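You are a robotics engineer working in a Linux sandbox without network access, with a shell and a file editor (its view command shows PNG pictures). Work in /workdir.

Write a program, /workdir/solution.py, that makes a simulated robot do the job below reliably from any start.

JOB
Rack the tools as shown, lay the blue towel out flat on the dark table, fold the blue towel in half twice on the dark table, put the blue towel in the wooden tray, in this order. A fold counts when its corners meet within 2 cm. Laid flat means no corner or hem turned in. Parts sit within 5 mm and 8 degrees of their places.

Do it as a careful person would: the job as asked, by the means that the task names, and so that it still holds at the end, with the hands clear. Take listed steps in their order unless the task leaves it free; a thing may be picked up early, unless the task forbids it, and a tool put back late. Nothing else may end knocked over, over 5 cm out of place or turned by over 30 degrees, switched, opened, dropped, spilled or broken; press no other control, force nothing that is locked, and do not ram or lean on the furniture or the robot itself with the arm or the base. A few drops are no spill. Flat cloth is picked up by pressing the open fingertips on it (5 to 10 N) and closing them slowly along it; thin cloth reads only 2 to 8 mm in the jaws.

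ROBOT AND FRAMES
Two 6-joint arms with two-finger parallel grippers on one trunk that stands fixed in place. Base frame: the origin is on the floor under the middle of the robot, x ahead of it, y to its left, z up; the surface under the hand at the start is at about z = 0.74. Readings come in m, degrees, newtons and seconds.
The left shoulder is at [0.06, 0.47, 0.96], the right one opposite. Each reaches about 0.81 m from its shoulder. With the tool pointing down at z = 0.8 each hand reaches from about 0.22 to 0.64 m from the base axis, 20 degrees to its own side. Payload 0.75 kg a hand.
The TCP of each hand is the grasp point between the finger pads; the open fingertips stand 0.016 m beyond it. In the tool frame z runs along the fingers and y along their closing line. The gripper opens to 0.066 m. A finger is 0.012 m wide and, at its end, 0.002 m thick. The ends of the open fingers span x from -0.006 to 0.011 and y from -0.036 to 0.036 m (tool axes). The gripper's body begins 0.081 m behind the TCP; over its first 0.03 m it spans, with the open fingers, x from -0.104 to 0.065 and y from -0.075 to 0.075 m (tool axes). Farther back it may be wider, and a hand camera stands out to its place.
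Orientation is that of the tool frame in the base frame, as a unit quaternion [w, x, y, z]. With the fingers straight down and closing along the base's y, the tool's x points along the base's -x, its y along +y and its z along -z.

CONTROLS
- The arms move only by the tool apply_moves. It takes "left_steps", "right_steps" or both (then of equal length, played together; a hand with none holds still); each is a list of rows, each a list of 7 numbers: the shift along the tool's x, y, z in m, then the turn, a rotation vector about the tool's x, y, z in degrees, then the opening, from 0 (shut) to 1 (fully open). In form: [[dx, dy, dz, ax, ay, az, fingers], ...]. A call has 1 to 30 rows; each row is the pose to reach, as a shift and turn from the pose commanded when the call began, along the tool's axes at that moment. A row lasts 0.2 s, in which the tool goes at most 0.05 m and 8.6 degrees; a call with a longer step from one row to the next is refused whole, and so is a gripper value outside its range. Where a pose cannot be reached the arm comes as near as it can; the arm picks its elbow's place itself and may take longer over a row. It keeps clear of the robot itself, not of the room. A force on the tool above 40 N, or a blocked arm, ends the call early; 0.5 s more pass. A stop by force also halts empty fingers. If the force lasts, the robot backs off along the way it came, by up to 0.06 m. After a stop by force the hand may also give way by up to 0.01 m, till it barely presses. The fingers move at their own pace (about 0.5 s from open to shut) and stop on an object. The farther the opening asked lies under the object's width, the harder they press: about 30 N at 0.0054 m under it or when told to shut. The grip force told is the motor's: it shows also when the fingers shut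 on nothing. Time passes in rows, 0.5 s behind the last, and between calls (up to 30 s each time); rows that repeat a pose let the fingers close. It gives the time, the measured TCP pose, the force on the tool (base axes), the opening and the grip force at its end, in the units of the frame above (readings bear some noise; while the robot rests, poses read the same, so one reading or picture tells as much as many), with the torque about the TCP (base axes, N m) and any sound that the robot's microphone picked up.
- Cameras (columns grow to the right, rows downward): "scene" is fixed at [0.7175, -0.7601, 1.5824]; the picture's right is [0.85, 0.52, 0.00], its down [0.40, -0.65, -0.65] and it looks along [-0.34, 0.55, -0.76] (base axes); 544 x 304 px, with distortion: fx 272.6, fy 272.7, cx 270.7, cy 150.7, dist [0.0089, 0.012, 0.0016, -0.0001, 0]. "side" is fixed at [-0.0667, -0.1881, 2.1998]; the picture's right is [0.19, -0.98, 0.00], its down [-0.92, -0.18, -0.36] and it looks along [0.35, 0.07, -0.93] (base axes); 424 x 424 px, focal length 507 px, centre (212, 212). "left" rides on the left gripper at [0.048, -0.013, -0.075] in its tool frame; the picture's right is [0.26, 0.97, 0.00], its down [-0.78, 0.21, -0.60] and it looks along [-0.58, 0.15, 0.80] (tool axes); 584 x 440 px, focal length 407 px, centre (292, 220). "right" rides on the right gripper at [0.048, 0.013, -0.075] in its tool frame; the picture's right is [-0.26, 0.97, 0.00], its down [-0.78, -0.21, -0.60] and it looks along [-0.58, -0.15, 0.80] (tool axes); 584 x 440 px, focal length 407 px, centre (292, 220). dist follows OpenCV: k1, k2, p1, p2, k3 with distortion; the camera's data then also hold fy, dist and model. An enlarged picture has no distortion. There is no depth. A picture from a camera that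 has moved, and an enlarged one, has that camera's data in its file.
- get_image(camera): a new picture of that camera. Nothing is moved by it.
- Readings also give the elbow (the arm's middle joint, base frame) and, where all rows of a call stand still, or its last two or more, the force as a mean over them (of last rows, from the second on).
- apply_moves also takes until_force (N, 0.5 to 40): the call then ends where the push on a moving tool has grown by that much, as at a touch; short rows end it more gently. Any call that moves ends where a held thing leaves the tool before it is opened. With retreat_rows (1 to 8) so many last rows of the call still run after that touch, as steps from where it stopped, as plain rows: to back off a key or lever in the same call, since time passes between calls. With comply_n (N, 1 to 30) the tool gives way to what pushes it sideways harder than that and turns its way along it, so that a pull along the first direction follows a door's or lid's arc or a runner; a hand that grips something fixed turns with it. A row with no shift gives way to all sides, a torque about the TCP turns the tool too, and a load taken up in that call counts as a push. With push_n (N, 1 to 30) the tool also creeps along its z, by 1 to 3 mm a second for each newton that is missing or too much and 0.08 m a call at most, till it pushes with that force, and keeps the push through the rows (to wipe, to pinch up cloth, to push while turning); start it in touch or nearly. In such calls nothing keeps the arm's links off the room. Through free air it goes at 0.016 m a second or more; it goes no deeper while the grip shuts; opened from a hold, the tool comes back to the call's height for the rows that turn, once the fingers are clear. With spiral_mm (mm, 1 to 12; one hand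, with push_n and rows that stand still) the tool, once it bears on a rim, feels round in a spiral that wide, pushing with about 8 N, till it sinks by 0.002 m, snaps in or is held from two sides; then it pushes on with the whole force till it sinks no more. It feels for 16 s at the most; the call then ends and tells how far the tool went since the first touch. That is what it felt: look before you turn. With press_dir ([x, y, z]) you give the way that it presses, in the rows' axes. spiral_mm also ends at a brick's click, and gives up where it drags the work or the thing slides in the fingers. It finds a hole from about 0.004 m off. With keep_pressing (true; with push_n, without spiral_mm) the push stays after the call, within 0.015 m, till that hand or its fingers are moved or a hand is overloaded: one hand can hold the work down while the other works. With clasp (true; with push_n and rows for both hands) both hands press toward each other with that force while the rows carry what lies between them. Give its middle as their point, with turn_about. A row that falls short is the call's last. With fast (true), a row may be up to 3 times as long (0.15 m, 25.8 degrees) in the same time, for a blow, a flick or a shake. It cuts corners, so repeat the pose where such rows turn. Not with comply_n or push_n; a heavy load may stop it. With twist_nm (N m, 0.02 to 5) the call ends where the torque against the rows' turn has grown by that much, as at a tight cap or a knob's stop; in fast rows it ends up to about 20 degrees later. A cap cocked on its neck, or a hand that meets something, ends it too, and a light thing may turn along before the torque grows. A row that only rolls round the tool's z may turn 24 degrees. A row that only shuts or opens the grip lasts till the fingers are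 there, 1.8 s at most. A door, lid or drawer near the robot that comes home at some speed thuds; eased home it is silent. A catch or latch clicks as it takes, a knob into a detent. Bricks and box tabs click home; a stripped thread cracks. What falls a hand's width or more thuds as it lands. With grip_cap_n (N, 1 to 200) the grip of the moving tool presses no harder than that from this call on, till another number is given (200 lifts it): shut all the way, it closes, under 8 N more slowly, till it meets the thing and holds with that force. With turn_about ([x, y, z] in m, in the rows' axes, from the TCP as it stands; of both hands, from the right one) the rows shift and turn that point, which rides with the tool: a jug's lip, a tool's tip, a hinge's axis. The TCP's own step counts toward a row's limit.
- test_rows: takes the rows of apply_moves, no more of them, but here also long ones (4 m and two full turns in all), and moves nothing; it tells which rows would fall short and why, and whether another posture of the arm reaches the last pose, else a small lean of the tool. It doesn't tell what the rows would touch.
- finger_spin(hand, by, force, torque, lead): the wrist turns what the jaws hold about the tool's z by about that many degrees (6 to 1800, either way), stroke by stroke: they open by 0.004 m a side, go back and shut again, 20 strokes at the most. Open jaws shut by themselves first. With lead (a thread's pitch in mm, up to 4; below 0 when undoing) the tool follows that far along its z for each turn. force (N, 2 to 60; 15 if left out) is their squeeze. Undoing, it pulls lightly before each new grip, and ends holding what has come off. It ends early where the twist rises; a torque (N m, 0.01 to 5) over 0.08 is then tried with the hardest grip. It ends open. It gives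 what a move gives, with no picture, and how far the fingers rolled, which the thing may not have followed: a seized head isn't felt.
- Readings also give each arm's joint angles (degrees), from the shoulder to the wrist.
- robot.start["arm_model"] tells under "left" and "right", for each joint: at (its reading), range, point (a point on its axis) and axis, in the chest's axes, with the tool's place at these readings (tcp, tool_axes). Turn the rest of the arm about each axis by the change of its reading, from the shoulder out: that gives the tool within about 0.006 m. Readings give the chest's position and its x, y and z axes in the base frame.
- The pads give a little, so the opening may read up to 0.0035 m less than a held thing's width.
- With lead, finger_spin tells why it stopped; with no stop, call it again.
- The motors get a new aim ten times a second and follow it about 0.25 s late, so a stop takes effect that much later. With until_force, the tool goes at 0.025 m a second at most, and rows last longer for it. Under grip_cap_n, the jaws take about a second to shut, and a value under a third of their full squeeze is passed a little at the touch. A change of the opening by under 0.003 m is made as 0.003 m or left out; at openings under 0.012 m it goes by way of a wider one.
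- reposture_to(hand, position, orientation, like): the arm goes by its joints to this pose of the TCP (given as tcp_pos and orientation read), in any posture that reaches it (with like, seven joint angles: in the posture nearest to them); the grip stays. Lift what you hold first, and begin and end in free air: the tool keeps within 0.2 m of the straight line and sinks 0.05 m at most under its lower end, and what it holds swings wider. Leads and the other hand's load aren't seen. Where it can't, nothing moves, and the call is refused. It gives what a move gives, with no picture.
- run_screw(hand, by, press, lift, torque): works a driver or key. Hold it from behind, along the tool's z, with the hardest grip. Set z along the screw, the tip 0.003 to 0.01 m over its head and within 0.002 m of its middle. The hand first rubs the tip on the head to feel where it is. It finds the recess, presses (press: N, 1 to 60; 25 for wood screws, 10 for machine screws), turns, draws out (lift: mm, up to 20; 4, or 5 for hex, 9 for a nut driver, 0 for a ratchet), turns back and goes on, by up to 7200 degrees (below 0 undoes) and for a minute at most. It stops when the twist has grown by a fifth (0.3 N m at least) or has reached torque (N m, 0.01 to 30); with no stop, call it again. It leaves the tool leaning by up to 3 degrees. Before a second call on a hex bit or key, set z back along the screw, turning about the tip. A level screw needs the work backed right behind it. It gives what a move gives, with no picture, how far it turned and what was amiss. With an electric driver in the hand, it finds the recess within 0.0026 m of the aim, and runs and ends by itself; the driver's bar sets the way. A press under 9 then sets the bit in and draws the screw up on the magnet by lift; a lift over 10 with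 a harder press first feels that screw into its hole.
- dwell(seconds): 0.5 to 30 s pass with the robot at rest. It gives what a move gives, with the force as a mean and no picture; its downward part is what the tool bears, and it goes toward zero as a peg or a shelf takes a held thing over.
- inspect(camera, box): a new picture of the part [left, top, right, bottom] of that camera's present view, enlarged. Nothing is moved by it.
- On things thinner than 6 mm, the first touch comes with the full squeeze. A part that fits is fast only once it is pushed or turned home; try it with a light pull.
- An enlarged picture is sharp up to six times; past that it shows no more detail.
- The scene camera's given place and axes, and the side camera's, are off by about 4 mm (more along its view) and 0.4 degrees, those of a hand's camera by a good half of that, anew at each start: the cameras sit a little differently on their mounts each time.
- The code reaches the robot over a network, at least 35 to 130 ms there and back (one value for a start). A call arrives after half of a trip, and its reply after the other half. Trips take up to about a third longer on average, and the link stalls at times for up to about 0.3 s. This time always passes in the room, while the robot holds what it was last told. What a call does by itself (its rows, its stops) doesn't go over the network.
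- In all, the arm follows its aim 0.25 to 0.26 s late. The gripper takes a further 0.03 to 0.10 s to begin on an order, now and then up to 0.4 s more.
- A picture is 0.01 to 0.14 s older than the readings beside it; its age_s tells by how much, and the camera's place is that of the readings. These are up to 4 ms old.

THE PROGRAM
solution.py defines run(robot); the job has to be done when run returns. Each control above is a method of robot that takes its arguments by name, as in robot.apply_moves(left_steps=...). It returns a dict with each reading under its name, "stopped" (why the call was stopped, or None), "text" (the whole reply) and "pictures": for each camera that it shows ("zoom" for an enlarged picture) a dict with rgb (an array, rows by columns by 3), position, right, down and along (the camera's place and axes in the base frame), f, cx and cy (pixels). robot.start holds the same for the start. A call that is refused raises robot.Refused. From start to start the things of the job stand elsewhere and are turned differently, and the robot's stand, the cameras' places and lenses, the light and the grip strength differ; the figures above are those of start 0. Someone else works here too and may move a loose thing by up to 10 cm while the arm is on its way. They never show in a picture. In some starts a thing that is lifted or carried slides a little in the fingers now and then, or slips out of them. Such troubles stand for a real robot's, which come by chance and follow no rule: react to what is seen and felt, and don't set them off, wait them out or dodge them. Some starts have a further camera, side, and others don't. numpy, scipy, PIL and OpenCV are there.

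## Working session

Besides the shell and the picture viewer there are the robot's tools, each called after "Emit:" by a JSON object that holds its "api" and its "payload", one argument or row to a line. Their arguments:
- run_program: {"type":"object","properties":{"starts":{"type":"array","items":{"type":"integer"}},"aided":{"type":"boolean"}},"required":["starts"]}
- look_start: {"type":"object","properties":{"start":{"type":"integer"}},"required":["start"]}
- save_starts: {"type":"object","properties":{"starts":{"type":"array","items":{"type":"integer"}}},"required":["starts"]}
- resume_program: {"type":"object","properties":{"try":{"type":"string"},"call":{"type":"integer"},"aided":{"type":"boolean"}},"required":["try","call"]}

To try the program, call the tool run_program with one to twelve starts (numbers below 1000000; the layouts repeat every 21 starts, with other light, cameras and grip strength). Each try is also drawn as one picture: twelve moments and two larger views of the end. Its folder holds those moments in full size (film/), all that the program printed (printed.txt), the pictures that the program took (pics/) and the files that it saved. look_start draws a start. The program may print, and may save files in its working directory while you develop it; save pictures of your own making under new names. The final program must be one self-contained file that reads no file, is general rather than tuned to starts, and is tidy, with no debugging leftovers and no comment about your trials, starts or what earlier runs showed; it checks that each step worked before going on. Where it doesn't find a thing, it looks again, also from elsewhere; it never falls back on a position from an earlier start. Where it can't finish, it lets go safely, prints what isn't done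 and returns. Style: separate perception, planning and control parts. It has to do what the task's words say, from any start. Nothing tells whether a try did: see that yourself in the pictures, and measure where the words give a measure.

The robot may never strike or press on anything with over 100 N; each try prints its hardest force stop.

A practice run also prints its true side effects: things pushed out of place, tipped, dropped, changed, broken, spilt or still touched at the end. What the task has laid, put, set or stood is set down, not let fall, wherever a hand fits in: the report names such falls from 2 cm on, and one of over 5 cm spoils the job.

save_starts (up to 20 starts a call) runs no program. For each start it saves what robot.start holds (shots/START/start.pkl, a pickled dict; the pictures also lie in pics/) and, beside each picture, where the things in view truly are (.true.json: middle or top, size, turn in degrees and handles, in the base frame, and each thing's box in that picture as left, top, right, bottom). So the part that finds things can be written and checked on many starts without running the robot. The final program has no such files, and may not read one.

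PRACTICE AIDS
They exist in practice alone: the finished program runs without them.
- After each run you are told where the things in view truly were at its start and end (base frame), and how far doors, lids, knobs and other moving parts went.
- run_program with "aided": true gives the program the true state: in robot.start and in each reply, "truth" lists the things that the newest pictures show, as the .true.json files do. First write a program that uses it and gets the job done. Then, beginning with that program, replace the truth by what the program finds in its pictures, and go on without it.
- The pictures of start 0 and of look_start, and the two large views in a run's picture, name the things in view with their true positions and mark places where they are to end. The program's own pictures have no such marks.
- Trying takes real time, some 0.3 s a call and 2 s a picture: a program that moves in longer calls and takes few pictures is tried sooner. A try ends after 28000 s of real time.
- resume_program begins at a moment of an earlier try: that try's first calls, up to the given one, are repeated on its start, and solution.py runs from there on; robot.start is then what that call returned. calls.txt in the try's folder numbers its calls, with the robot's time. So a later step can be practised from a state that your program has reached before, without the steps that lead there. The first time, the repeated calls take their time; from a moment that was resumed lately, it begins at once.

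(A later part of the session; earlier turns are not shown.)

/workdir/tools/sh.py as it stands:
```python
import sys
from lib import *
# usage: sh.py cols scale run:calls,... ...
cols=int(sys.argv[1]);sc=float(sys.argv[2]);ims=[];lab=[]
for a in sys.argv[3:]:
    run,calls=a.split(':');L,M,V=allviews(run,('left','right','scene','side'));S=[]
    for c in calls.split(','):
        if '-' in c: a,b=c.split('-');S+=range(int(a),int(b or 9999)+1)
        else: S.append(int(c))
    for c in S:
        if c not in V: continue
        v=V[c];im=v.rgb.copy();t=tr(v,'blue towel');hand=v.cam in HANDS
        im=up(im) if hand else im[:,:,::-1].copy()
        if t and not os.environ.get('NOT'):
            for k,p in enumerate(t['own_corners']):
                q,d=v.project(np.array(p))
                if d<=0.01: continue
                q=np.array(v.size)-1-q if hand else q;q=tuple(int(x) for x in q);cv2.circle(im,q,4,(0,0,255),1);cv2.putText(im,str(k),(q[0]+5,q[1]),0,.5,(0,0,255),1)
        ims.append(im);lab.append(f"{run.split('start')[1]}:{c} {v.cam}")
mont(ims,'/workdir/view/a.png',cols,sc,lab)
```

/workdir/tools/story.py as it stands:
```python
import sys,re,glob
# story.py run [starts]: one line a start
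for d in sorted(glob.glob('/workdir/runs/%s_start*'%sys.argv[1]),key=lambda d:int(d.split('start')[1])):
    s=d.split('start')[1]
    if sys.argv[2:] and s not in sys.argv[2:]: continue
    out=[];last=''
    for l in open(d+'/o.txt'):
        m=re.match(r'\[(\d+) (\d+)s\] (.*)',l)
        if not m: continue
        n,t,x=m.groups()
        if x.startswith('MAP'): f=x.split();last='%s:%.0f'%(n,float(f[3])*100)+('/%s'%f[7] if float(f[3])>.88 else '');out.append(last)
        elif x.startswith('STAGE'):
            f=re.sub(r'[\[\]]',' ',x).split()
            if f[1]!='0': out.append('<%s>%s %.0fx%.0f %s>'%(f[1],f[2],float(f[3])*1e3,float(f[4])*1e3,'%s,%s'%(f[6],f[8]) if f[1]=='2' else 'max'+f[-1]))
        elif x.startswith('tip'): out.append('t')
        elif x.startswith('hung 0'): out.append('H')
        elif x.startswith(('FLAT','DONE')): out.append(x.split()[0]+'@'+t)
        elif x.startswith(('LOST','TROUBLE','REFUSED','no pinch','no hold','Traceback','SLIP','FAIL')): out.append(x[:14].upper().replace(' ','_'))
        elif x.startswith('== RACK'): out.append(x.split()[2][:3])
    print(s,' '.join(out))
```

Emit:
{"api": "run_program", "payload": {
  "starts": [136,137,138,139,140,141,142,143,144,145,146,147],
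  "aided": true
}}

```text
start 136: the program ran to its end; ended at 1252 s after 854 calls; force stops 0; side effects: none; picture: runs/072_start136/film.png
truly, at the start (base frame, m): tool stand middle [0.623, 0.328, 0.766], turned -84.0 degrees; small shaker middle [0.381, 0.454, 0.789], turned -131.0 degrees; copper jigger middle [0.357, 0.267, 0.776], turned -167.0 degrees; walnut muddler middle [0.514, 0.402, 0.816], turned 175.0 degrees; short bar spoon middle [0.286, 0.393, 0.757], turned -85.0 degrees; strainer top middle [0.451, 0.272, 0.764], turned 170.0 degrees; shaker cap middle [0.464, 0.034, 0.751], turned 94.0 degrees; blue towel middle [0.646, -0.351, 0.759], its own corners [[0.679, -0.382, 0.741], [0.741, -0.304, 0.754], [0.738, -0.364, 0.768], [0.593, -0.451, 0.741]], 22% lying open; dark table top [0.63, 0.0, 0.74], turned -90.0 degrees; wooden tray top [0.384, -0.348, 0.746], turned -92.0 degrees; spoon rest middle [0.285, 0.397, 0.748], turned -85.0 degrees; wooden tray middle [0.384, -0.348, 0.755], turned -92.0 degrees
truly, at the end (base frame, m): tool stand middle [0.624, 0.328, 0.766], turned -84.0 degrees; small shaker middle [0.628, 0.389, 0.797], turned -140.0 degrees; copper jigger middle [0.638, 0.317, 0.784], turned -59.0 degrees; walnut muddler middle [0.644, 0.259, 0.824], turned 159.0 degrees; short bar spoon middle [0.588, 0.326, 0.785], turned -83.0 degrees; strainer top middle [0.628, 0.389, 0.862], turned -173.0 degrees; shaker cap middle [0.628, 0.389, 0.884], turned 126.0 degrees; blue towel middle [0.533, -0.129, 0.75], its own corners [[0.36, -0.042, 0.741], [0.563, -0.008, 0.748], [0.668, -0.194, 0.746], [0.487, -0.11, 0.741]], 38% lying open; dark table top [0.63, 0.0, 0.74], turned -90.0 degrees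; wooden tray top [0.384, -0.348, 0.746], turned -92.0 degrees; wooden tray middle [0.384, -0.348, 0.755], turned -92.0 degrees; spoon rest middle [0.285, 0.397, 0.748], turned -85.0 degrees
wall 3377 cpu 76

start 137: the program ran to its end; ended at 1252 s after 809 calls; force stops 0; side effects: none; picture: runs/072_start137/film.png
truly, at the start (base frame, m): tool stand middle [0.63, 0.255, 0.766], turned -86.0 degrees; small shaker middle [0.443, 0.313, 0.789], turned -179.0 degrees; copper jigger middle [0.429, 0.407, 0.776], turned 2.0 degrees; walnut muddler middle [0.372, 0.3, 0.816], turned -21.0 degrees; short bar spoon middle [0.306, 0.135, 0.757], turned -79.0 degrees; strainer top middle [0.561, 0.087, 0.764], turned -101.0 degrees; shaker cap middle [0.399, -0.039, 0.751], turned -79.0 degrees; blue towel middle [0.637, -0.424, 0.759], its own corners [[0.643, -0.479, 0.746], [0.736, -0.42, 0.742], [0.699, -0.394, 0.811], [0.581, -0.48, 0.741]], 21% lying open; dark table top [0.63, -0.1, 0.74], turned -90.0 degrees; wooden tray top [0.382, -0.433, 0.746], turned -91.0 degrees; wooden tray middle [0.382, -0.433, 0.755], turned -91.0 degrees; spoon rest middle [0.305, 0.14, 0.748], turned -79.0 degrees
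truly, at the end (base frame, m): tool stand middle [0.63, 0.255, 0.766], turned -86.0 degrees; small shaker middle [0.639, 0.317, 0.797], turned -84.0 degrees; copper jigger middle [0.644, 0.243, 0.784], turned 98.0 degrees; walnut muddler middle [0.648, 0.184, 0.824], turned 7.0 degrees; short bar spoon middle [0.596, 0.252, 0.785], turned -86.0 degrees; strainer top middle [0.639, 0.317, 0.862], turned -81.0 degrees; shaker cap middle [0.639, 0.317, 0.884], turned -33.0 degrees; blue towel middle [0.46, -0.167, 0.747], its own corners [[0.497, 0.067, 0.75], [0.351, -0.164, 0.742], [0.37, -0.247, 0.741], [0.463, -0.275, 0.757]], 42% lying open; dark table top [0.63, -0.1, 0.74], turned -90.0 degrees; wooden tray top [0.379, -0.442, 0.746], turned -93.0 degrees; spoon rest middle [0.305, 0.14, 0.748], turned -79.0 degrees; wooden tray middle [0.379, -0.442, 0.755], turned -93.0 degrees
wall 3526 cpu 74

start 138: the program ran to its end; ended at 1250 s after 869 calls; force stops 0; side effects: bar towel is still touched; picture: runs/072_start138/film.png
truly, at the start (base frame, m): tool stand middle [0.633, 0.193, 0.766], turned -93.0 degrees; small shaker middle [0.433, 0.079, 0.789], turned 47.0 degrees; copper jigger middle [0.314, 0.399, 0.776], turned -27.0 degrees; walnut muddler middle [0.54, 0.244, 0.816], turned 4.0 degrees; short bar spoon middle [0.295, 0.178, 0.757], turned -88.0 degrees; strainer top middle [0.494, 0.377, 0.764], turned 56.0 degrees; shaker cap middle [0.401, 0.358, 0.751], turned 103.0 degrees; blue towel middle [0.678, -0.433, 0.761], its own corners [[0.685, -0.487, 0.742], [0.771, -0.445, 0.741], [0.767, -0.436, 0.77], [0.549, -0.498, 0.741]], 24% lying open; dark table top [0.63, -0.1, 0.74], turned -90.0 degrees;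 wooden tray top [0.379, -0.453, 0.746], turned -91.0 degrees; spoon rest middle [0.295, 0.183, 0.748], turned -88.0 degrees; wooden tray middle [0.379, -0.453, 0.755], turned -91.0 degrees
truly, at the end (base frame, m): tool stand middle [0.631, 0.193, 0.766], turned -94.0 degrees; small shaker middle [0.647, 0.257, 0.797], turned 70.0 degrees; copper jigger middle [0.643, 0.181, 0.784], turned 67.0 degrees; walnut muddler middle [0.64, 0.121, 0.824], turned -28.0 degrees; short bar spoon middle [0.597, 0.194, 0.785], turned -94.0 degrees; strainer top middle [0.647, 0.257, 0.862], turned 86.0 degrees; shaker cap middle [0.647, 0.257, 0.884], turned 31.0 degrees; blue towel middle [0.338, 0.011, 0.875], its own corners [[0.374, -0.041, 1.01], [0.362, -0.046, 1.026], [0.237, -0.004, 0.736], [0.238, -0.044, 0.731]], 22% lying open; dark table top [0.63, -0.1, 0.74], turned -90.0 degrees; wooden tray top [0.379, -0.453, 0.746], turned -91.0 degrees; spoon rest middle [0.295, 0.183, 0.748], turned -88.0 degrees
wall 3502 cpu 73

start 139: the program ran to its end; ended at 1253 s after 818 calls; force stops 0; side effects: none; picture: runs/072_start139/film.png
truly, at the start (base frame, m): tool stand middle [0.585, 0.113, 0.766], turned -58.0 degrees; small shaker middle [0.444, 0.364, 0.789], turned -38.0 degrees; copper jigger middle [0.41, 0.472, 0.776], turned 153.0 degrees; walnut muddler middle [0.423, 0.222, 0.816], turned 30.0 degrees; short bar spoon middle [0.327, 0.176, 0.757], turned -97.0 degrees; strainer top middle [0.427, 0.067, 0.764], turned 21.0 degrees; shaker cap middle [0.57, 0.382, 0.751], turned 55.0 degrees; blue towel middle [0.619, -0.484, 0.762], its own corners [[0.64, -0.542, 0.743], [0.71, -0.46, 0.758], [0.7, -0.489, 0.769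], [0.534, -0.547, 0.741]], 18% lying open; dark table top [0.63, -0.1, 0.74], turned -90.0 degrees; wooden tray top [0.385, -0.442, 0.746], turned -93.0 degrees; spoon rest middle [0.328, 0.181, 0.748], turned -97.0 degrees; wooden tray middle [0.385, -0.442, 0.755], turned -93.0 degrees
truly, at the end (base frame, m): tool stand middle [0.585, 0.113, 0.766], turned -58.0 degrees; small shaker middle [0.564, 0.172, 0.797], turned -52.0 degrees; copper jigger middle [0.41, 0.472, 0.776], turned 153.0 degrees; walnut muddler middle [0.633, 0.057, 0.824], turned 91.0 degrees; short bar spoon middle [0.557, 0.093, 0.785], turned -58.0 degrees; strainer top middle [0.564, 0.172, 0.862], turned 37.0 degrees; shaker cap middle [0.564, 0.172, 0.884], turned 34.0 degrees; blue towel middle [0.417, -0.08, 0.764], its own corners [[0.367, -0.107, 0.743], [0.412, -0.094, 0.741], [0.441, -0.077, 0.741], [0.454, -0.154, 0.741]], 24% lying open; dark table top [0.63, -0.1, 0.74], turned -90.0 degrees; wooden tray top [0.385, -0.442, 0.746], turned -93.0 degrees; wooden tray middle [0.385, -0.442, 0.755], turned -93.0 degrees
wall 3352 cpu 87

start 140: the program ran to its end; ended at 1250 s after 862 calls; force stops 1, the hardest at 41 N; side effects: bar towel is still touched; picture: runs/072_start140/film.png
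truly, at the start (base frame, m): tool stand middle [0.61, 0.401, 0.766], turned 94.0 degrees; small shaker middle [0.394, 0.551, 0.789], turned 128.0 degrees; copper jigger middle [0.361, 0.415, 0.776], turned -30.0 degrees; walnut muddler middle [0.629, 0.554, 0.816], turned -174.0 degrees; short bar spoon middle [0.285, 0.377, 0.757], turned -90.0 degrees; strainer top middle [0.457, 0.412, 0.764], turned -64.0 degrees; shaker cap middle [0.456, 0.268, 0.751], turned 134.0 degrees; blue towel middle [0.626, -0.236, 0.76], its own corners [[0.63, -0.317, 0.744], [0.729, -0.297, 0.741], [0.647, -0.232, 0.798], [0.505, -0.258, 0.741]], 23% lying open; dark table top [0.63, 0.1, 0.74], turned -90.0 degrees; wooden tray top [0.372, -0.237, 0.746], turned -88.0 degrees; spoon rest middle [0.285, 0.382, 0.748], turned -90.0 degrees; wooden tray middle [0.372, -0.237, 0.755], turned -88.0 degrees
truly, at the end (base frame, m): tool stand middle [0.61, 0.401, 0.766], turned 94.0 degrees; small shaker middle [0.605, 0.337, 0.797], turned 106.0 degrees; copper jigger middle [0.596, 0.412, 0.784], turned -77.0 degrees; walnut muddler middle [0.594, 0.473, 0.824], turned 171.0 degrees; short bar spoon middle [0.645, 0.405, 0.785], turned 93.0 degrees; strainer top middle [0.605, 0.337, 0.862], turned -69.0 degrees; shaker cap middle [0.605, 0.337, 0.884], turned 153.0 degrees; blue towel middle [0.313, 0.086, 0.725], its own corners [[0.244, 0.268, 0.656], [0.44, 0.269, 0.745], [0.422, -0.104, 0.746], [0.242, -0.082, 0.651]], 73% lying open; dark table top [0.63, 0.1, 0.74], turned -90.0 degrees; wooden tray top [0.372, -0.237, 0.746], turned -88.0 degrees; spoon rest middle [0.285, 0.382, 0.748], turned -90.0 degrees; wooden tray middle [0.372, -0.237, 0.755], turned -88.0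 degrees; leaflet middle [0.851, 0.315, 0.873], turned -100.0 degrees
wall 3016 cpu 80

start 141: the program ran to its end; ended at 818 s after 568 calls; force stops 0; side effects: none; picture: runs/072_start141/film.png
truly, at the start (base frame, m): tool stand middle [0.568, 0.321, 0.766], turned -88.0 degrees; small shaker middle [0.454, 0.571, 0.789], turned -44.0 degrees; copper jigger middle [0.354, 0.108, 0.776], turned 26.0 degrees; walnut muddler middle [0.433, 0.401, 0.816], turned 165.0 degrees; short bar spoon middle [0.298, 0.32, 0.757], turned -83.0 degrees; strainer top middle [0.431, 0.331, 0.764], turned -97.0 degrees; shaker cap middle [0.414, 0.212, 0.751], turned 77.0 degrees; blue towel middle [0.651, -0.332, 0.759], its own corners [[0.69, -0.393, 0.748], [0.754, -0.352, 0.741], [0.717, -0.361, 0.783], [0.509, -0.387, 0.741]], 27% lying open; dark table top [0.63, 0.0, 0.74], turned -90.0 degrees; wooden tray top [0.378, -0.327, 0.746], turned -87.0 degrees; wooden tray middle [0.378, -0.327, 0.755], turned -87.0 degrees; spoon rest middle [0.297, 0.324, 0.748], turned -83.0 degrees
truly, at the end (base frame, m): tool stand middle [0.568, 0.321, 0.766], turned -88.0 degrees; small shaker middle [0.577, 0.383, 0.797], turned -71.0 degrees; copper jigger middle [0.581, 0.309, 0.784], turned 140.0 degrees; walnut muddler middle [0.582, 0.248, 0.824], turned 151.0 degrees; short bar spoon middle [0.533, 0.319, 0.785], turned -88.0 degrees; strainer top middle [0.577, 0.383, 0.862], turned -155.0 degrees; shaker cap middle [0.577, 0.383, 0.884], turned 105.0 degrees; blue towel middle [0.381, -0.336, 0.75], its own corners [[0.318, -0.244, 0.751], [0.316, -0.252, 0.753], [0.305, -0.256, 0.748], [0.316, -0.248, 0.749]], 27% lying open;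 dark table top [0.63, 0.0, 0.74], turned -90.0 degrees; wooden tray top [0.378, -0.327, 0.746], turned -87.0 degrees; wooden tray middle [0.378, -0.327, 0.755], turned -87.0 degrees; spoon rest middle [0.297, 0.324, 0.748], turned -83.0 degrees
[]
wall 2344 cpu 63

start 142: the program ran to its end; ended at 1251 s after 891 calls; force stops 0; side effects: none; picture: runs/072_start142/film.png
truly, at the start (base frame, m): tool stand middle [0.604, 0.255, 0.766], turned -97.0 degrees; small shaker middle [0.441, 0.311, 0.789], turned 2.0 degrees; copper jigger middle [0.453, 0.445, 0.776], turned 149.0 degrees; walnut muddler middle [0.588, 0.022, 0.816], turned -55.0 degrees; short bar spoon middle [0.32, 0.199, 0.757], turned -76.0 degrees; strainer top middle [0.481, 0.171, 0.764], turned -107.0 degrees; shaker cap middle [0.36, 0.386, 0.751], turned -163.0 degrees; blue towel middle [0.648, -0.366, 0.763], its own corners [[0.65, -0.424, 0.741], [0.744, -0.363, 0.743], [0.717, -0.33, 0.776], [0.558, -0.443, 0.741]], 20% lying open; dark table top [0.63, -0.1, 0.74], turned -90.0 degrees; wooden tray top [0.373, -0.455, 0.746], turned -92.0 degrees; spoon rest middle [0.319, 0.203, 0.748], turned -76.0 degrees; wooden tray middle [0.373, -0.455, 0.755], turned -92.0 degrees
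truly, at the end (base frame, m): tool stand middle [0.604, 0.255, 0.766], turned -97.0 degrees; small shaker middle [0.625, 0.315, 0.797], turned 8.0 degrees; copper jigger middle [0.614, 0.243, 0.784], turned -138.0 degrees; walnut muddler middle [0.606, 0.181, 0.824], turned -18.0 degrees; short bar spoon middle [0.569, 0.261, 0.785], turned -97.0 degrees; strainer top middle [0.625, 0.315, 0.862], turned -90.0 degrees; shaker cap middle [0.625, 0.315, 0.884], turned -112.0 degrees; blue towel middle [0.424, -0.073, 0.741], its own corners [[0.563, -0.255, 0.741], [0.294, -0.258, 0.743], [0.283, 0.108, 0.741], [0.515, 0.08, 0.741]], 98% lying open; dark table top [0.63, -0.1, 0.74], turned -90.0 degrees; wooden tray top [0.373, -0.455, 0.746], turned -92.0 degrees; spoon rest middle [0.319, 0.203, 0.748], turned -76.0 degrees
wall 3272 cpu 78

start 143: the program ran to its end; ended at 1251 s after 811 calls; force stops 0; side effects: none; picture: runs/072_start143/film.png
truly, at the start (base frame, m): tool stand middle [0.593, 0.332, 0.766], turned 95.0 degrees; small shaker middle [0.597, 0.512, 0.789], turned -29.0 degrees; copper jigger middle [0.38, 0.53, 0.776], turned -165.0 degrees; walnut muddler middle [0.308, 0.135, 0.816], turned 7.0 degrees; short bar spoon middle [0.346, 0.369, 0.757], turned -75.0 degrees; strainer top middle [0.529, 0.142, 0.764], turned -177.0 degrees; shaker cap middle [0.473, 0.231, 0.751], turned -94.0 degrees; blue towel middle [0.644, -0.324, 0.761], its own corners [[0.695, -0.378, 0.741], [0.727, -0.272, 0.753], [0.711, -0.292, 0.77], [0.575, -0.428, 0.741]], 22% lying open; dark table top [0.63, 0.0, 0.74], turned -90.0 degrees; wooden tray top [0.38, -0.357, 0.746], turned -95.0 degrees; wooden tray middle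 [0.38, -0.357, 0.755], turned -95.0 degrees; spoon rest middle [0.345, 0.374, 0.748], turned -75.0 degrees
truly, at the end (base frame, m): tool stand middle [0.594, 0.332, 0.766], turned 95.0 degrees; small shaker middle [0.589, 0.269, 0.797], turned -58.0 degrees; copper jigger middle [0.58, 0.342, 0.784], turned 143.0 degrees; walnut muddler middle [0.575, 0.401, 0.824], turned 50.0 degrees; short bar spoon middle [0.629, 0.337, 0.785], turned 95.0 degrees; strainer top middle [0.589, 0.269, 0.862], turned -162.0 degrees; shaker cap middle [0.589, 0.269, 0.884], turned -89.0 degrees; blue towel middle [0.357, 0.001, 0.742], its own corners [[0.291, -0.186, 0.743], [0.292, -0.186, 0.741], [0.295, 0.189, 0.741], [0.302, 0.177, 0.764]], 53% lying open; dark table top [0.63, 0.0, 0.74], turned -90.0 degrees; wooden tray top [0.381, -0.357, 0.746], turned -95.0 degrees; wooden tray middle [0.381, -0.357, 0.755], turned -95.0 degrees; spoon rest middle [0.345, 0.374, 0.748], turned -75.0 degrees; leaflet middle [0.786, 0.252, 0.873], turned -84.0 degrees
wall 3358 cpu 75

start 144: the program ran to its end; ended at 1251 s after 792 calls; force stops 2, the hardest at 40 N; side effects: bar towel is still touched; picture: runs/072_start144/film.png
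truly, at the start (base frame, m): tool stand middle [0.559, 0.439, 0.766], turned -72.0 degrees; small shaker middle [0.523, 0.185, 0.789], turned -18.0 degrees; copper jigger middle [0.375, 0.421, 0.776], turned 101.0 degrees; walnut muddler middle [0.41, 0.535, 0.816], turned 24.0 degrees; short bar spoon middle [0.318, 0.264, 0.757], turned -82.0 degrees; strainer top middle [0.417, 0.233, 0.764], turned 6.0 degrees; shaker cap middle [0.339, 0.53, 0.751], turned -34.0 degrees; blue towel middle [0.632, -0.368, 0.76], its own corners [[0.662, -0.415, 0.741], [0.733, -0.331, 0.741], [0.726, -0.373, 0.766], [0.528, -0.458, 0.741]], 25% lying open; dark table top [0.63, 0.0, 0.74], turned -90.0 degrees; wooden tray top [0.39, -0.36, 0.746], turned -90.0 degrees; spoon rest middle [0.317, 0.268, 0.748], turned -82.0 degrees; wooden tray middle [0.39, -0.36, 0.755], turned -90.0 degrees
truly, at the end (base frame, m): tool stand middle [0.559, 0.439, 0.766], turned -72.0 degrees; small shaker middle [0.552, 0.501, 0.797], turned 19.0 degrees; copper jigger middle [0.576, 0.431, 0.784], turned -175.0 degrees; walnut muddler middle [0.591, 0.374, 0.824], turned -3.0 degrees; short bar spoon middle [0.527, 0.428, 0.785], turned -72.0 degrees; strainer top middle [0.552, 0.501, 0.862], turned 47.0 degrees; shaker cap middle [0.552, 0.501, 0.884], turned 14.0 degrees; blue towel middle [0.331, -0.015, 0.748], its own corners [[0.258, 0.161, 0.766], [0.459, 0.161, 0.749], [0.437, -0.205, 0.746], [0.25, -0.183, 0.777]], 77% lying open; dark table top [0.63, 0.0, 0.74], turned -90.0 degrees; wooden tray top [0.39, -0.36, 0.746], turned -90.0 degrees; spoon rest middle [0.317, 0.268, 0.748], turned -82.0 degrees; wooden tray middle [0.39, -0.36, 0.755], turned -90.0 degrees
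wall 3475 cpu 74

start 145: the program ran to its end; ended at 1250 s after 797 calls; force stops 0; side effects: bar towel is still touched; picture: runs/072_start145/film.png
truly, at the start (base frame, m): tool stand middle [0.612, 0.297, 0.766], turned -82.0 degrees; small shaker middle [0.418, 0.058, 0.789], turned -166.0 degrees; copper jigger middle [0.413, 0.189, 0.776], turned 89.0 degrees; walnut muddler middle [0.453, 0.375, 0.816], turned -12.0 degrees; short bar spoon middle [0.336, 0.242, 0.757], turned -100.0 degrees; strainer top middle [0.421, 0.461, 0.764], turned 21.0 degrees; shaker cap middle [0.608, 0.061, 0.751], turned 149.0 degrees; blue towel middle [0.627, -0.467, 0.76], its own corners [[0.645, -0.535, 0.756], [0.731, -0.495, 0.749], [0.706, -0.414, 0.741], [0.531, -0.522, 0.741]], 21% lying open; dark table top [0.63, -0.1, 0.74], turned -90.0 degrees; wooden tray top [0.384, -0.491, 0.746], turned -88.0 degrees; wooden tray middle [0.384, -0.491, 0.755], turned -88.0 degrees; spoon rest middle [0.337, 0.247, 0.748], turned -100.0 degrees
truly, at the end (base frame, m): tool stand middle [0.612, 0.297, 0.766], turned -82.0 degrees; small shaker middle [0.617, 0.36, 0.797], turned -129.0 degrees; copper jigger middle [0.625, 0.288, 0.784], turned -166.0 degrees; walnut muddler middle [0.634, 0.226, 0.824], turned -19.0 degrees; short bar spoon middle [0.576, 0.292, 0.785], turned -83.0 degrees; strainer top middle [0.617, 0.36, 0.862], turned 6.0 degrees; shaker cap middle [0.617, 0.36, 0.884], turned -179.0 degrees; blue towel middle [0.322, -0.086, 0.731], its own corners [[0.44, -0.279, 0.741], [0.243, -0.25, 0.671], [0.243, 0.101, 0.675], [0.436, 0.078, 0.771]], 77% lying open; dark table top [0.63, -0.1, 0.74], turned -90.0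 degrees; wooden tray top [0.384, -0.491, 0.746], turned -88.0 degrees; spoon rest middle [0.337, 0.246, 0.748], turned -100.0 degrees; wooden tray middle [0.384, -0.491, 0.755], turned -88.0 degrees; leaflet middle [0.793, 0.231, 0.873], turned -90.0 degrees
wall 3488 cpu 77

start 146: the program ran to its end; ended at 1251 s after 788 calls; force stops 0; side effects: none; picture: runs/072_start146/film.png
truly, at the start (base frame, m): tool stand middle [0.569, 0.347, 0.766], turned -171.0 degrees; small shaker middle [0.508, 0.536, 0.789], turned -36.0 degrees; copper jigger middle [0.378, 0.14, 0.776], turned -75.0 degrees; walnut muddler middle [0.37, 0.255, 0.816], turned -172.0 degrees; short bar spoon middle [0.299, 0.321, 0.757], turned -95.0 degrees; strainer top middle [0.39, 0.436, 0.764], turned -120.0 degrees; shaker cap middle [0.475, 0.107, 0.751], turned -107.0 degrees; blue towel middle [0.619, -0.326, 0.76], its own corners [[0.639, -0.394, 0.744], [0.725, -0.347, 0.741], [0.67, -0.313, 0.788], [0.501, -0.377, 0.741]], 22% lying open; dark table top [0.63, 0.0, 0.74], turned -90.0 degrees; wooden tray top [0.381, -0.374, 0.746], turned -93.0 degrees; spoon rest middle [0.299, 0.326, 0.748], turned -95.0 degrees; wooden tray middle [0.381, -0.374, 0.755], turned -93.0 degrees
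truly, at the end (base frame, m): tool stand middle [0.569, 0.347, 0.766], turned -171.0 degrees; small shaker middle [0.631, 0.345, 0.797], turned -57.0 degrees; copper jigger middle [0.56, 0.333, 0.784], turned -51.0 degrees; walnut muddler middle [0.499, 0.324, 0.824], turned -155.0 degrees; short bar spoon middle [0.562, 0.382, 0.785], turned -171.0 degrees; strainer top middle [0.631, 0.345, 0.862], turned -148.0 degrees; shaker cap middle [0.631, 0.345, 0.884], turned -68.0 degrees; blue towel middle [0.358, 0.007, 0.742], its own corners [[0.299, 0.195, 0.745], [0.303, 0.194, 0.741], [0.3, -0.18, 0.744], [0.295, -0.174, 0.748]], 52% lying open; dark table top [0.63, 0.0, 0.74], turned -90.0 degrees; wooden tray top [0.381, -0.374, 0.746], turned -93.0 degrees; spoon rest middle [0.299, 0.326, 0.748], turned -95.0 degrees; wooden tray middle [0.381, -0.374, 0.755], turned -93.0 degrees
wall 3441 cpu 71

start 147: the program ran to its end; ended at 1250 s after 830 calls; force stops 0; side effects: none; picture: runs/072_start147/film.png
truly, at the start (base frame, m): tool stand middle [0.554, 0.27, 0.766], turned 87.0 degrees; small shaker middle [0.39, 0.386, 0.789], turned 84.0 degrees; copper jigger middle [0.427, 0.275, 0.776], turned -155.0 degrees; walnut muddler middle [0.436, 0.089, 0.816], turned 58.0 degrees; short bar spoon middle [0.296, 0.269, 0.757], turned -87.0 degrees; strainer top middle [0.337, 0.116, 0.764], turned -5.0 degrees; shaker cap middle [0.588, 0.047, 0.751], turned -72.0 degrees; blue towel middle [0.646, -0.452, 0.76], its own corners [[0.686, -0.498, 0.745], [0.738, -0.41, 0.745], [0.731, -0.408, 0.767], [0.584, -0.558, 0.741]], 22% lying open; dark table top [0.63, -0.1, 0.74], turned -90.0 degrees; wooden tray top [0.371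, -0.467, 0.746], turned -88.0 degrees; spoon rest middle [0.296, 0.274, 0.748], turned -87.0 degrees; wooden tray middle [0.371, -0.467, 0.755], turned -88.0 degrees
truly, at the end (base frame, m): tool stand middle [0.554, 0.27, 0.766], turned 87.0 degrees; small shaker middle [0.541, 0.207, 0.797], turned 71.0 degrees; copper jigger middle [0.542, 0.283, 0.784], turned 171.0 degrees; walnut muddler middle [0.548, 0.342, 0.824], turned 84.0 degrees; short bar spoon middle [0.592, 0.267, 0.785], turned 87.0 degrees; strainer top middle [0.541, 0.207, 0.862], turned 19.0 degrees; shaker cap middle [0.541, 0.207, 0.884], turned -77.0 degrees; blue towel middle [0.385, -0.11, 0.746], its own corners [[0.243, -0.239, 0.74], [0.486, -0.189, 0.741], [0.509, 0.069, 0.741], [0.372, 0.029, 0.742]], 67% lying open; dark table top [0.63, -0.1, 0.74], turned -90.0 degrees; wooden tray top [0.371, -0.467, 0.746], turned -88.0 degrees; wooden tray middle [0.371, -0.467, 0.755], turned -88.0 degrees; spoon rest middle [0.296, 0.274, 0.748], turned -87.0 degrees; leaflet middle [0.742, 0.242, 0.873], turned -87.0 degrees
wall 3373 cpu 74
```

```bash
cd /workdir/tools; python story.py 072 2>&1 | cut -c1-800; cd ..; for s in 136 137 138 139 140 141 142 143 144 145 146 147; do echo "$s $(grep -E 'finger |scooped|tray .*D01|LOST' runs/072_start$s/o.txt | awk '/finger/{f=1} f' | sed -E 's/^\[([0-9]+).*finger ([0-9.]+).*/| \1 f\2/; s/.*scooped ([0-9.]+) .*max ([0-9]+).*/S\1 m\2/; s/.*tray ([0-9.]+) .*max ([0-9]+).*/t\1 m\2/; s/.*tray .*max ([0-9]+).*/t\1/; s/.*LOST.*/LOST/' | tr '\n' ' ' | cut -c1-330)"; done
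```

```text
136 sha str cap SLIP_~~~~~~~~~ cap jig mud spo 353:22 t t 415:60 H 453:59 H 499:99/0.70 FLAT@651 532:50 <2>2 379x153 6,9> 574:26 <3>3 202x147 max17> 609:28 <4>0 255x150 max113> t t 675:46 H 723:82 H 771:83 H 818:80 834:79 t
137 sha str cap jig mud spo 271:21 t 317:64 H 351:61 t t t 437:34 H 470:53 H 516:98/1.24 H 562:99/1.33 H 608:100/0.72 FLAT@906 638:51 <2>2 381x146 2,17> 681:26 <3>3 205x147 max21> 716:30 <4>0 258x155 max148> t t 779:58 H
138 sha str cap jig mud spo spo 464:24 t 511:58 t 561:58 H 610:97/0.77 FLAT@768 643:49 <2>2 376x146 7,2> 687:25 <3>3 203x139 max11> 720:26 <4>0 200x158 max56> t t t t 824:34 H 857:30
139 sha str cap TROUBLE_THE_JI FAIL_JIGGER_TH mud SLIP_~~~~~~~~~ mud spo 286:18 t 333:34 H 368:70 H 415:98/2.31 431:98/2.27 H 477:98/2.11 493:99/2.43 H 528:85 H 562:73 t 612:60 650:57 H 696:94/1.35 712:97/0.80 FLAT@1076 746:49 <2>2 377x147 9,6> 789:26 <3>3 202x144 max13> LOST
140 sha str str cap jig mud spo 406:22 t 456:57 H 505:80 521:81 H 571:82 H 609:74 t t t 696:57 H 746:97/1.82 768:97/1.92 H 816:98/1.71 834:98/1.65 H
141 sha str cap jig mud spo 254:27 t 297:38 H 329:41 364:41 t 410:48 H 457:98/0.84 FLAT@640 490:50 <2>2 380x150 7,4> 531:26 <3>3 204x142 max19> 565:26 <4>4 196x149 max18> DONE@816
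142 sha str SLIP_~~~~~~~~~ str cap jig mud spo 363:21 t 408:42 H 455:78 H 502:92/2.65 518:93/2.78 H 564:99/1.31 580:100/1.32 H 626:99/1.34 642:99/1.45 H 702:80 H 736:63 t 783:56 H 830:96/2.94 H 876:97/2.85
143 sha str cap jig mud spo 261:21 t 309:58 H 356:96/1.02 H 402:98/0.82 FLAT@560 435:50 <2>2 378x148 6,6> 475:26 <3>3 200x143 max14> 507:27 <4>0 253x157 max145> t t t 593:55 630:54 H 679:96/2.71 H 725:97/2.29 H 771:98/1.05 FLAT@1191 804:50 <2>2 379x150 3,27>
144 sha str cap jig mud spo 328:24 t 376:56 H 423:92/2.24 439:92/2.20 H 485:99/0.61 FLAT@669 518:51 <2>2 381x155 6,3> 560:26 <3>3 204x148 max11> 595:28 <4>0 257x146 max107> t 645:38 t LOST 684:18 713:23 t t 778:54 H
145 sha str cap jig mud spo 284:20 312:22 t 358:54 t 403:60 H 449:82 H 497:99/0.54 FLAT@735 530:50 <2>2 380x145 4,11> 573:26 <3>3 200x150 max10> 608:29 <4>0 267x157 max140> t t 677:55 H 717:73 H 765:95/2.29 H
146 sha str cap jig mud spo 254:22 t 302:56 H 349:100/0.62 FLAT@464 382:50 <2>2 380x150 7,25> 431:27 <3>0 205x156 max21> t t t t 529:31 t t t 621:50 t 669:60 H 715:96/3.72 H 761:99/0.74 FLAT@1217
147 sha str cap jig mud spo 365:22 t 413:65 t 460:56 H 511:96/1.19 530:97/0.86 FLAT@716 563:49 <2>2 381x147 10,12> 607:25 <3>3 198x141 max10> 640:26 <4>0 253x134 max102> t t 708:39 t t t NO_PINCH_PLAN 774:49 790:54 H
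136 | 590 f2.5 S0.0106 m17 t0.0103 m137 t111 
137 | 697 f1.0 S0.0111 m21 t0.0103 m111 t148 
138 | 703 f1.0 S0.0108 m10 t0.0035 m55 t56 
139 | 804 f1.7 S0.0106 m13 LOST 
140 
141 | 546 f3.0 S0.0101 m19 t0.0035 m17 t17 
142 
143 | 490 f0.9 S0.0114 m14 t0.0112 m139 t145 
144 | 576 f1.0 S0.0112 m12 t0.0105 m109 t108 LOST 
145 | 589 f0.8 S0.0113 m8 t0.011 m136 t138 
146 
147 | 623 f2.9 S0.0106 m9 t0.0098 m102 t103 
```

```bash
cd /workdir; for s in 136 137 138 141 143 147; do grep -E 'packet edge|scooped|tray .*D01' runs/072_start$s/o.txt | head -4 | sed -E 's/ +/ /g' | cut -c1-190; done; cd tools; rm -f ../view/a.png; NOT=1 python sh.py 5 0.52 072_start136:590-594 072_start138:703-707 072_start141:546-550 072_start143:490-494 072_start147:623-627 2>&1 | tail -3; cp ../view/a.png ../view/b.png; python top.py 5 0.0011 0.16 072_start136:m609 072_start137:m716 072_start138:m720 072_start143:m507 072_start147:m640
```

```text
[579 780s] packet edge [ 0.4761 -0.0871] -0.0025468733906745915 11
[593 798s] scooped 0.0106 20.2 False [284 4 748] [278 -4 751] [279 -2 743] [288 5 741] open 0.25 D01 10 D23 12 D03 8 D12 8 max 17
[597 806s] tray 0.0103 [440 -21 807] [360 17 743] [ 397 -115 741] [455 -35 800] open 0.14 D01 109 D23 115 D03 22 D12 137 max 137
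[600 813s] tray [ 426 -266 759] [ 343 -209 762] [ 405 -196 769] [ 442 -260 763] open 0.28 D01 101 D23 74 D03 18 D12 64 max 111
[686 1030s] packet edge [ 0.4792 -0.0869] -0.0026914053410291676 11
[700 1048s] scooped 0.0111 16.9 False [286 7 741] [277 0 741] [279 3 743] [290 2 758] open 0.26 D01 11 D23 19 D03 18 D12 4 max 21
[704 1055s] tray 0.0103 [ 460 -118 783] [ 386 -150 741] [361 -91 741] [438 -86 798] open 0.13 D01 91 D23 96 D03 42 D12 64 max 111
[707 1062s] tray [ 463 -345 748] [ 342 -268 786] [ 407 -275 746] [ 440 -353 761] open 0.31 D01 148 D23 86 D03 28 D12 77 max 148
[692 900s] packet edge [ 0.4794 -0.0833] -0.002700683176517487 11
[706 919s] scooped 0.0108 17.6 False [284 0 742] [290 2 748] [293 1 741] [284 -3 741] open 0.25 D01 9 D23 10 D03 3 D12 8 max 10
[710 927s] tray 0.0035 [ 438 -130 780] [ 459 -160 821] [ 441 -146 789] [ 433 -143 778] open 0.07 D01 55 D23 14 D03 14 D12 39 max 55
[713 934s] tray [ 442 -364 752] [ 472 -408 747] [ 450 -377 747] [ 437 -364 749] open 0.25 D01 53 D23 18 D03 6 D12 38 max 56
[535 767s] packet edge [ 0.4783 -0.0965] -0.0012499992549419407 11
[549 785s] scooped 0.0101 17.8 False [ 269 -153 744] [ 280 -158 748] [ 284 -164 744] [ 270 -151 742] open 0.25 D01 13 D23 19 D03 3 D12 8 max 19
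[553 793s] tray 0.0035 [315 -14 794] [314 -12 804] [305 -22 801] [313 -27 796] open 0.07 D01 10 D23 11 D03 13 D12 14 max 17
[556 800s] tray [ 317 -244 750] [ 316 -252 753] [ 305 -256 748] [ 316 -248 749] open 0.23 D01 9 D23 14 D03 4 D12 13 max 17
[479 684s] packet edge [ 0.4829 -0.0964] -0.003650390058755875 11
[493 702s] scooped 0.0114 16.9 False [ 278 -166 743] [ 287 -169 749] [ 287 -171 741] [ 282 -158 741] open 0.24 D01 11 D23 14 D03 9 D12 8 max 14
[497 711s] tray 0.0112 [419 9 741] [377 -30 801] [382 -43 782] [ 476 -107 741] open 0.15 D01 83 D23 121 D03 129 D12 24 max 139
[500 718s] tray [ 351 -193 754] [ 328 -270 748] [ 333 -255 747] [ 469 -236 753] open 0.27 D01 81 D23 137 D03 126 D12 16 max 145
[612 850s] packet edge [ 0.4815 -0.091 ] -0.0032187499850988392 11
[626 869s] scooped 0.0106 18.4 False [290 14 743] [296 17 748] [296 19 741] [291 13 742] open 0.25 D01 8 D23 8 D03 2 D12 7 max 9
[630 876s] tray 0.0098 [344 -98 741] [ 393 -141 794] [ 409 -164 784] [ 371 -188 741] open 0.12 D01 84 D23 62 D03 94 D12 30 max 102
[633 883s] tray [ 338 -306 752] [ 387 -374 762] [ 418 -371 760] [ 358 -319 761] open 0.26 D01 84 D23 79 D03 25 D12 31 max 103
```

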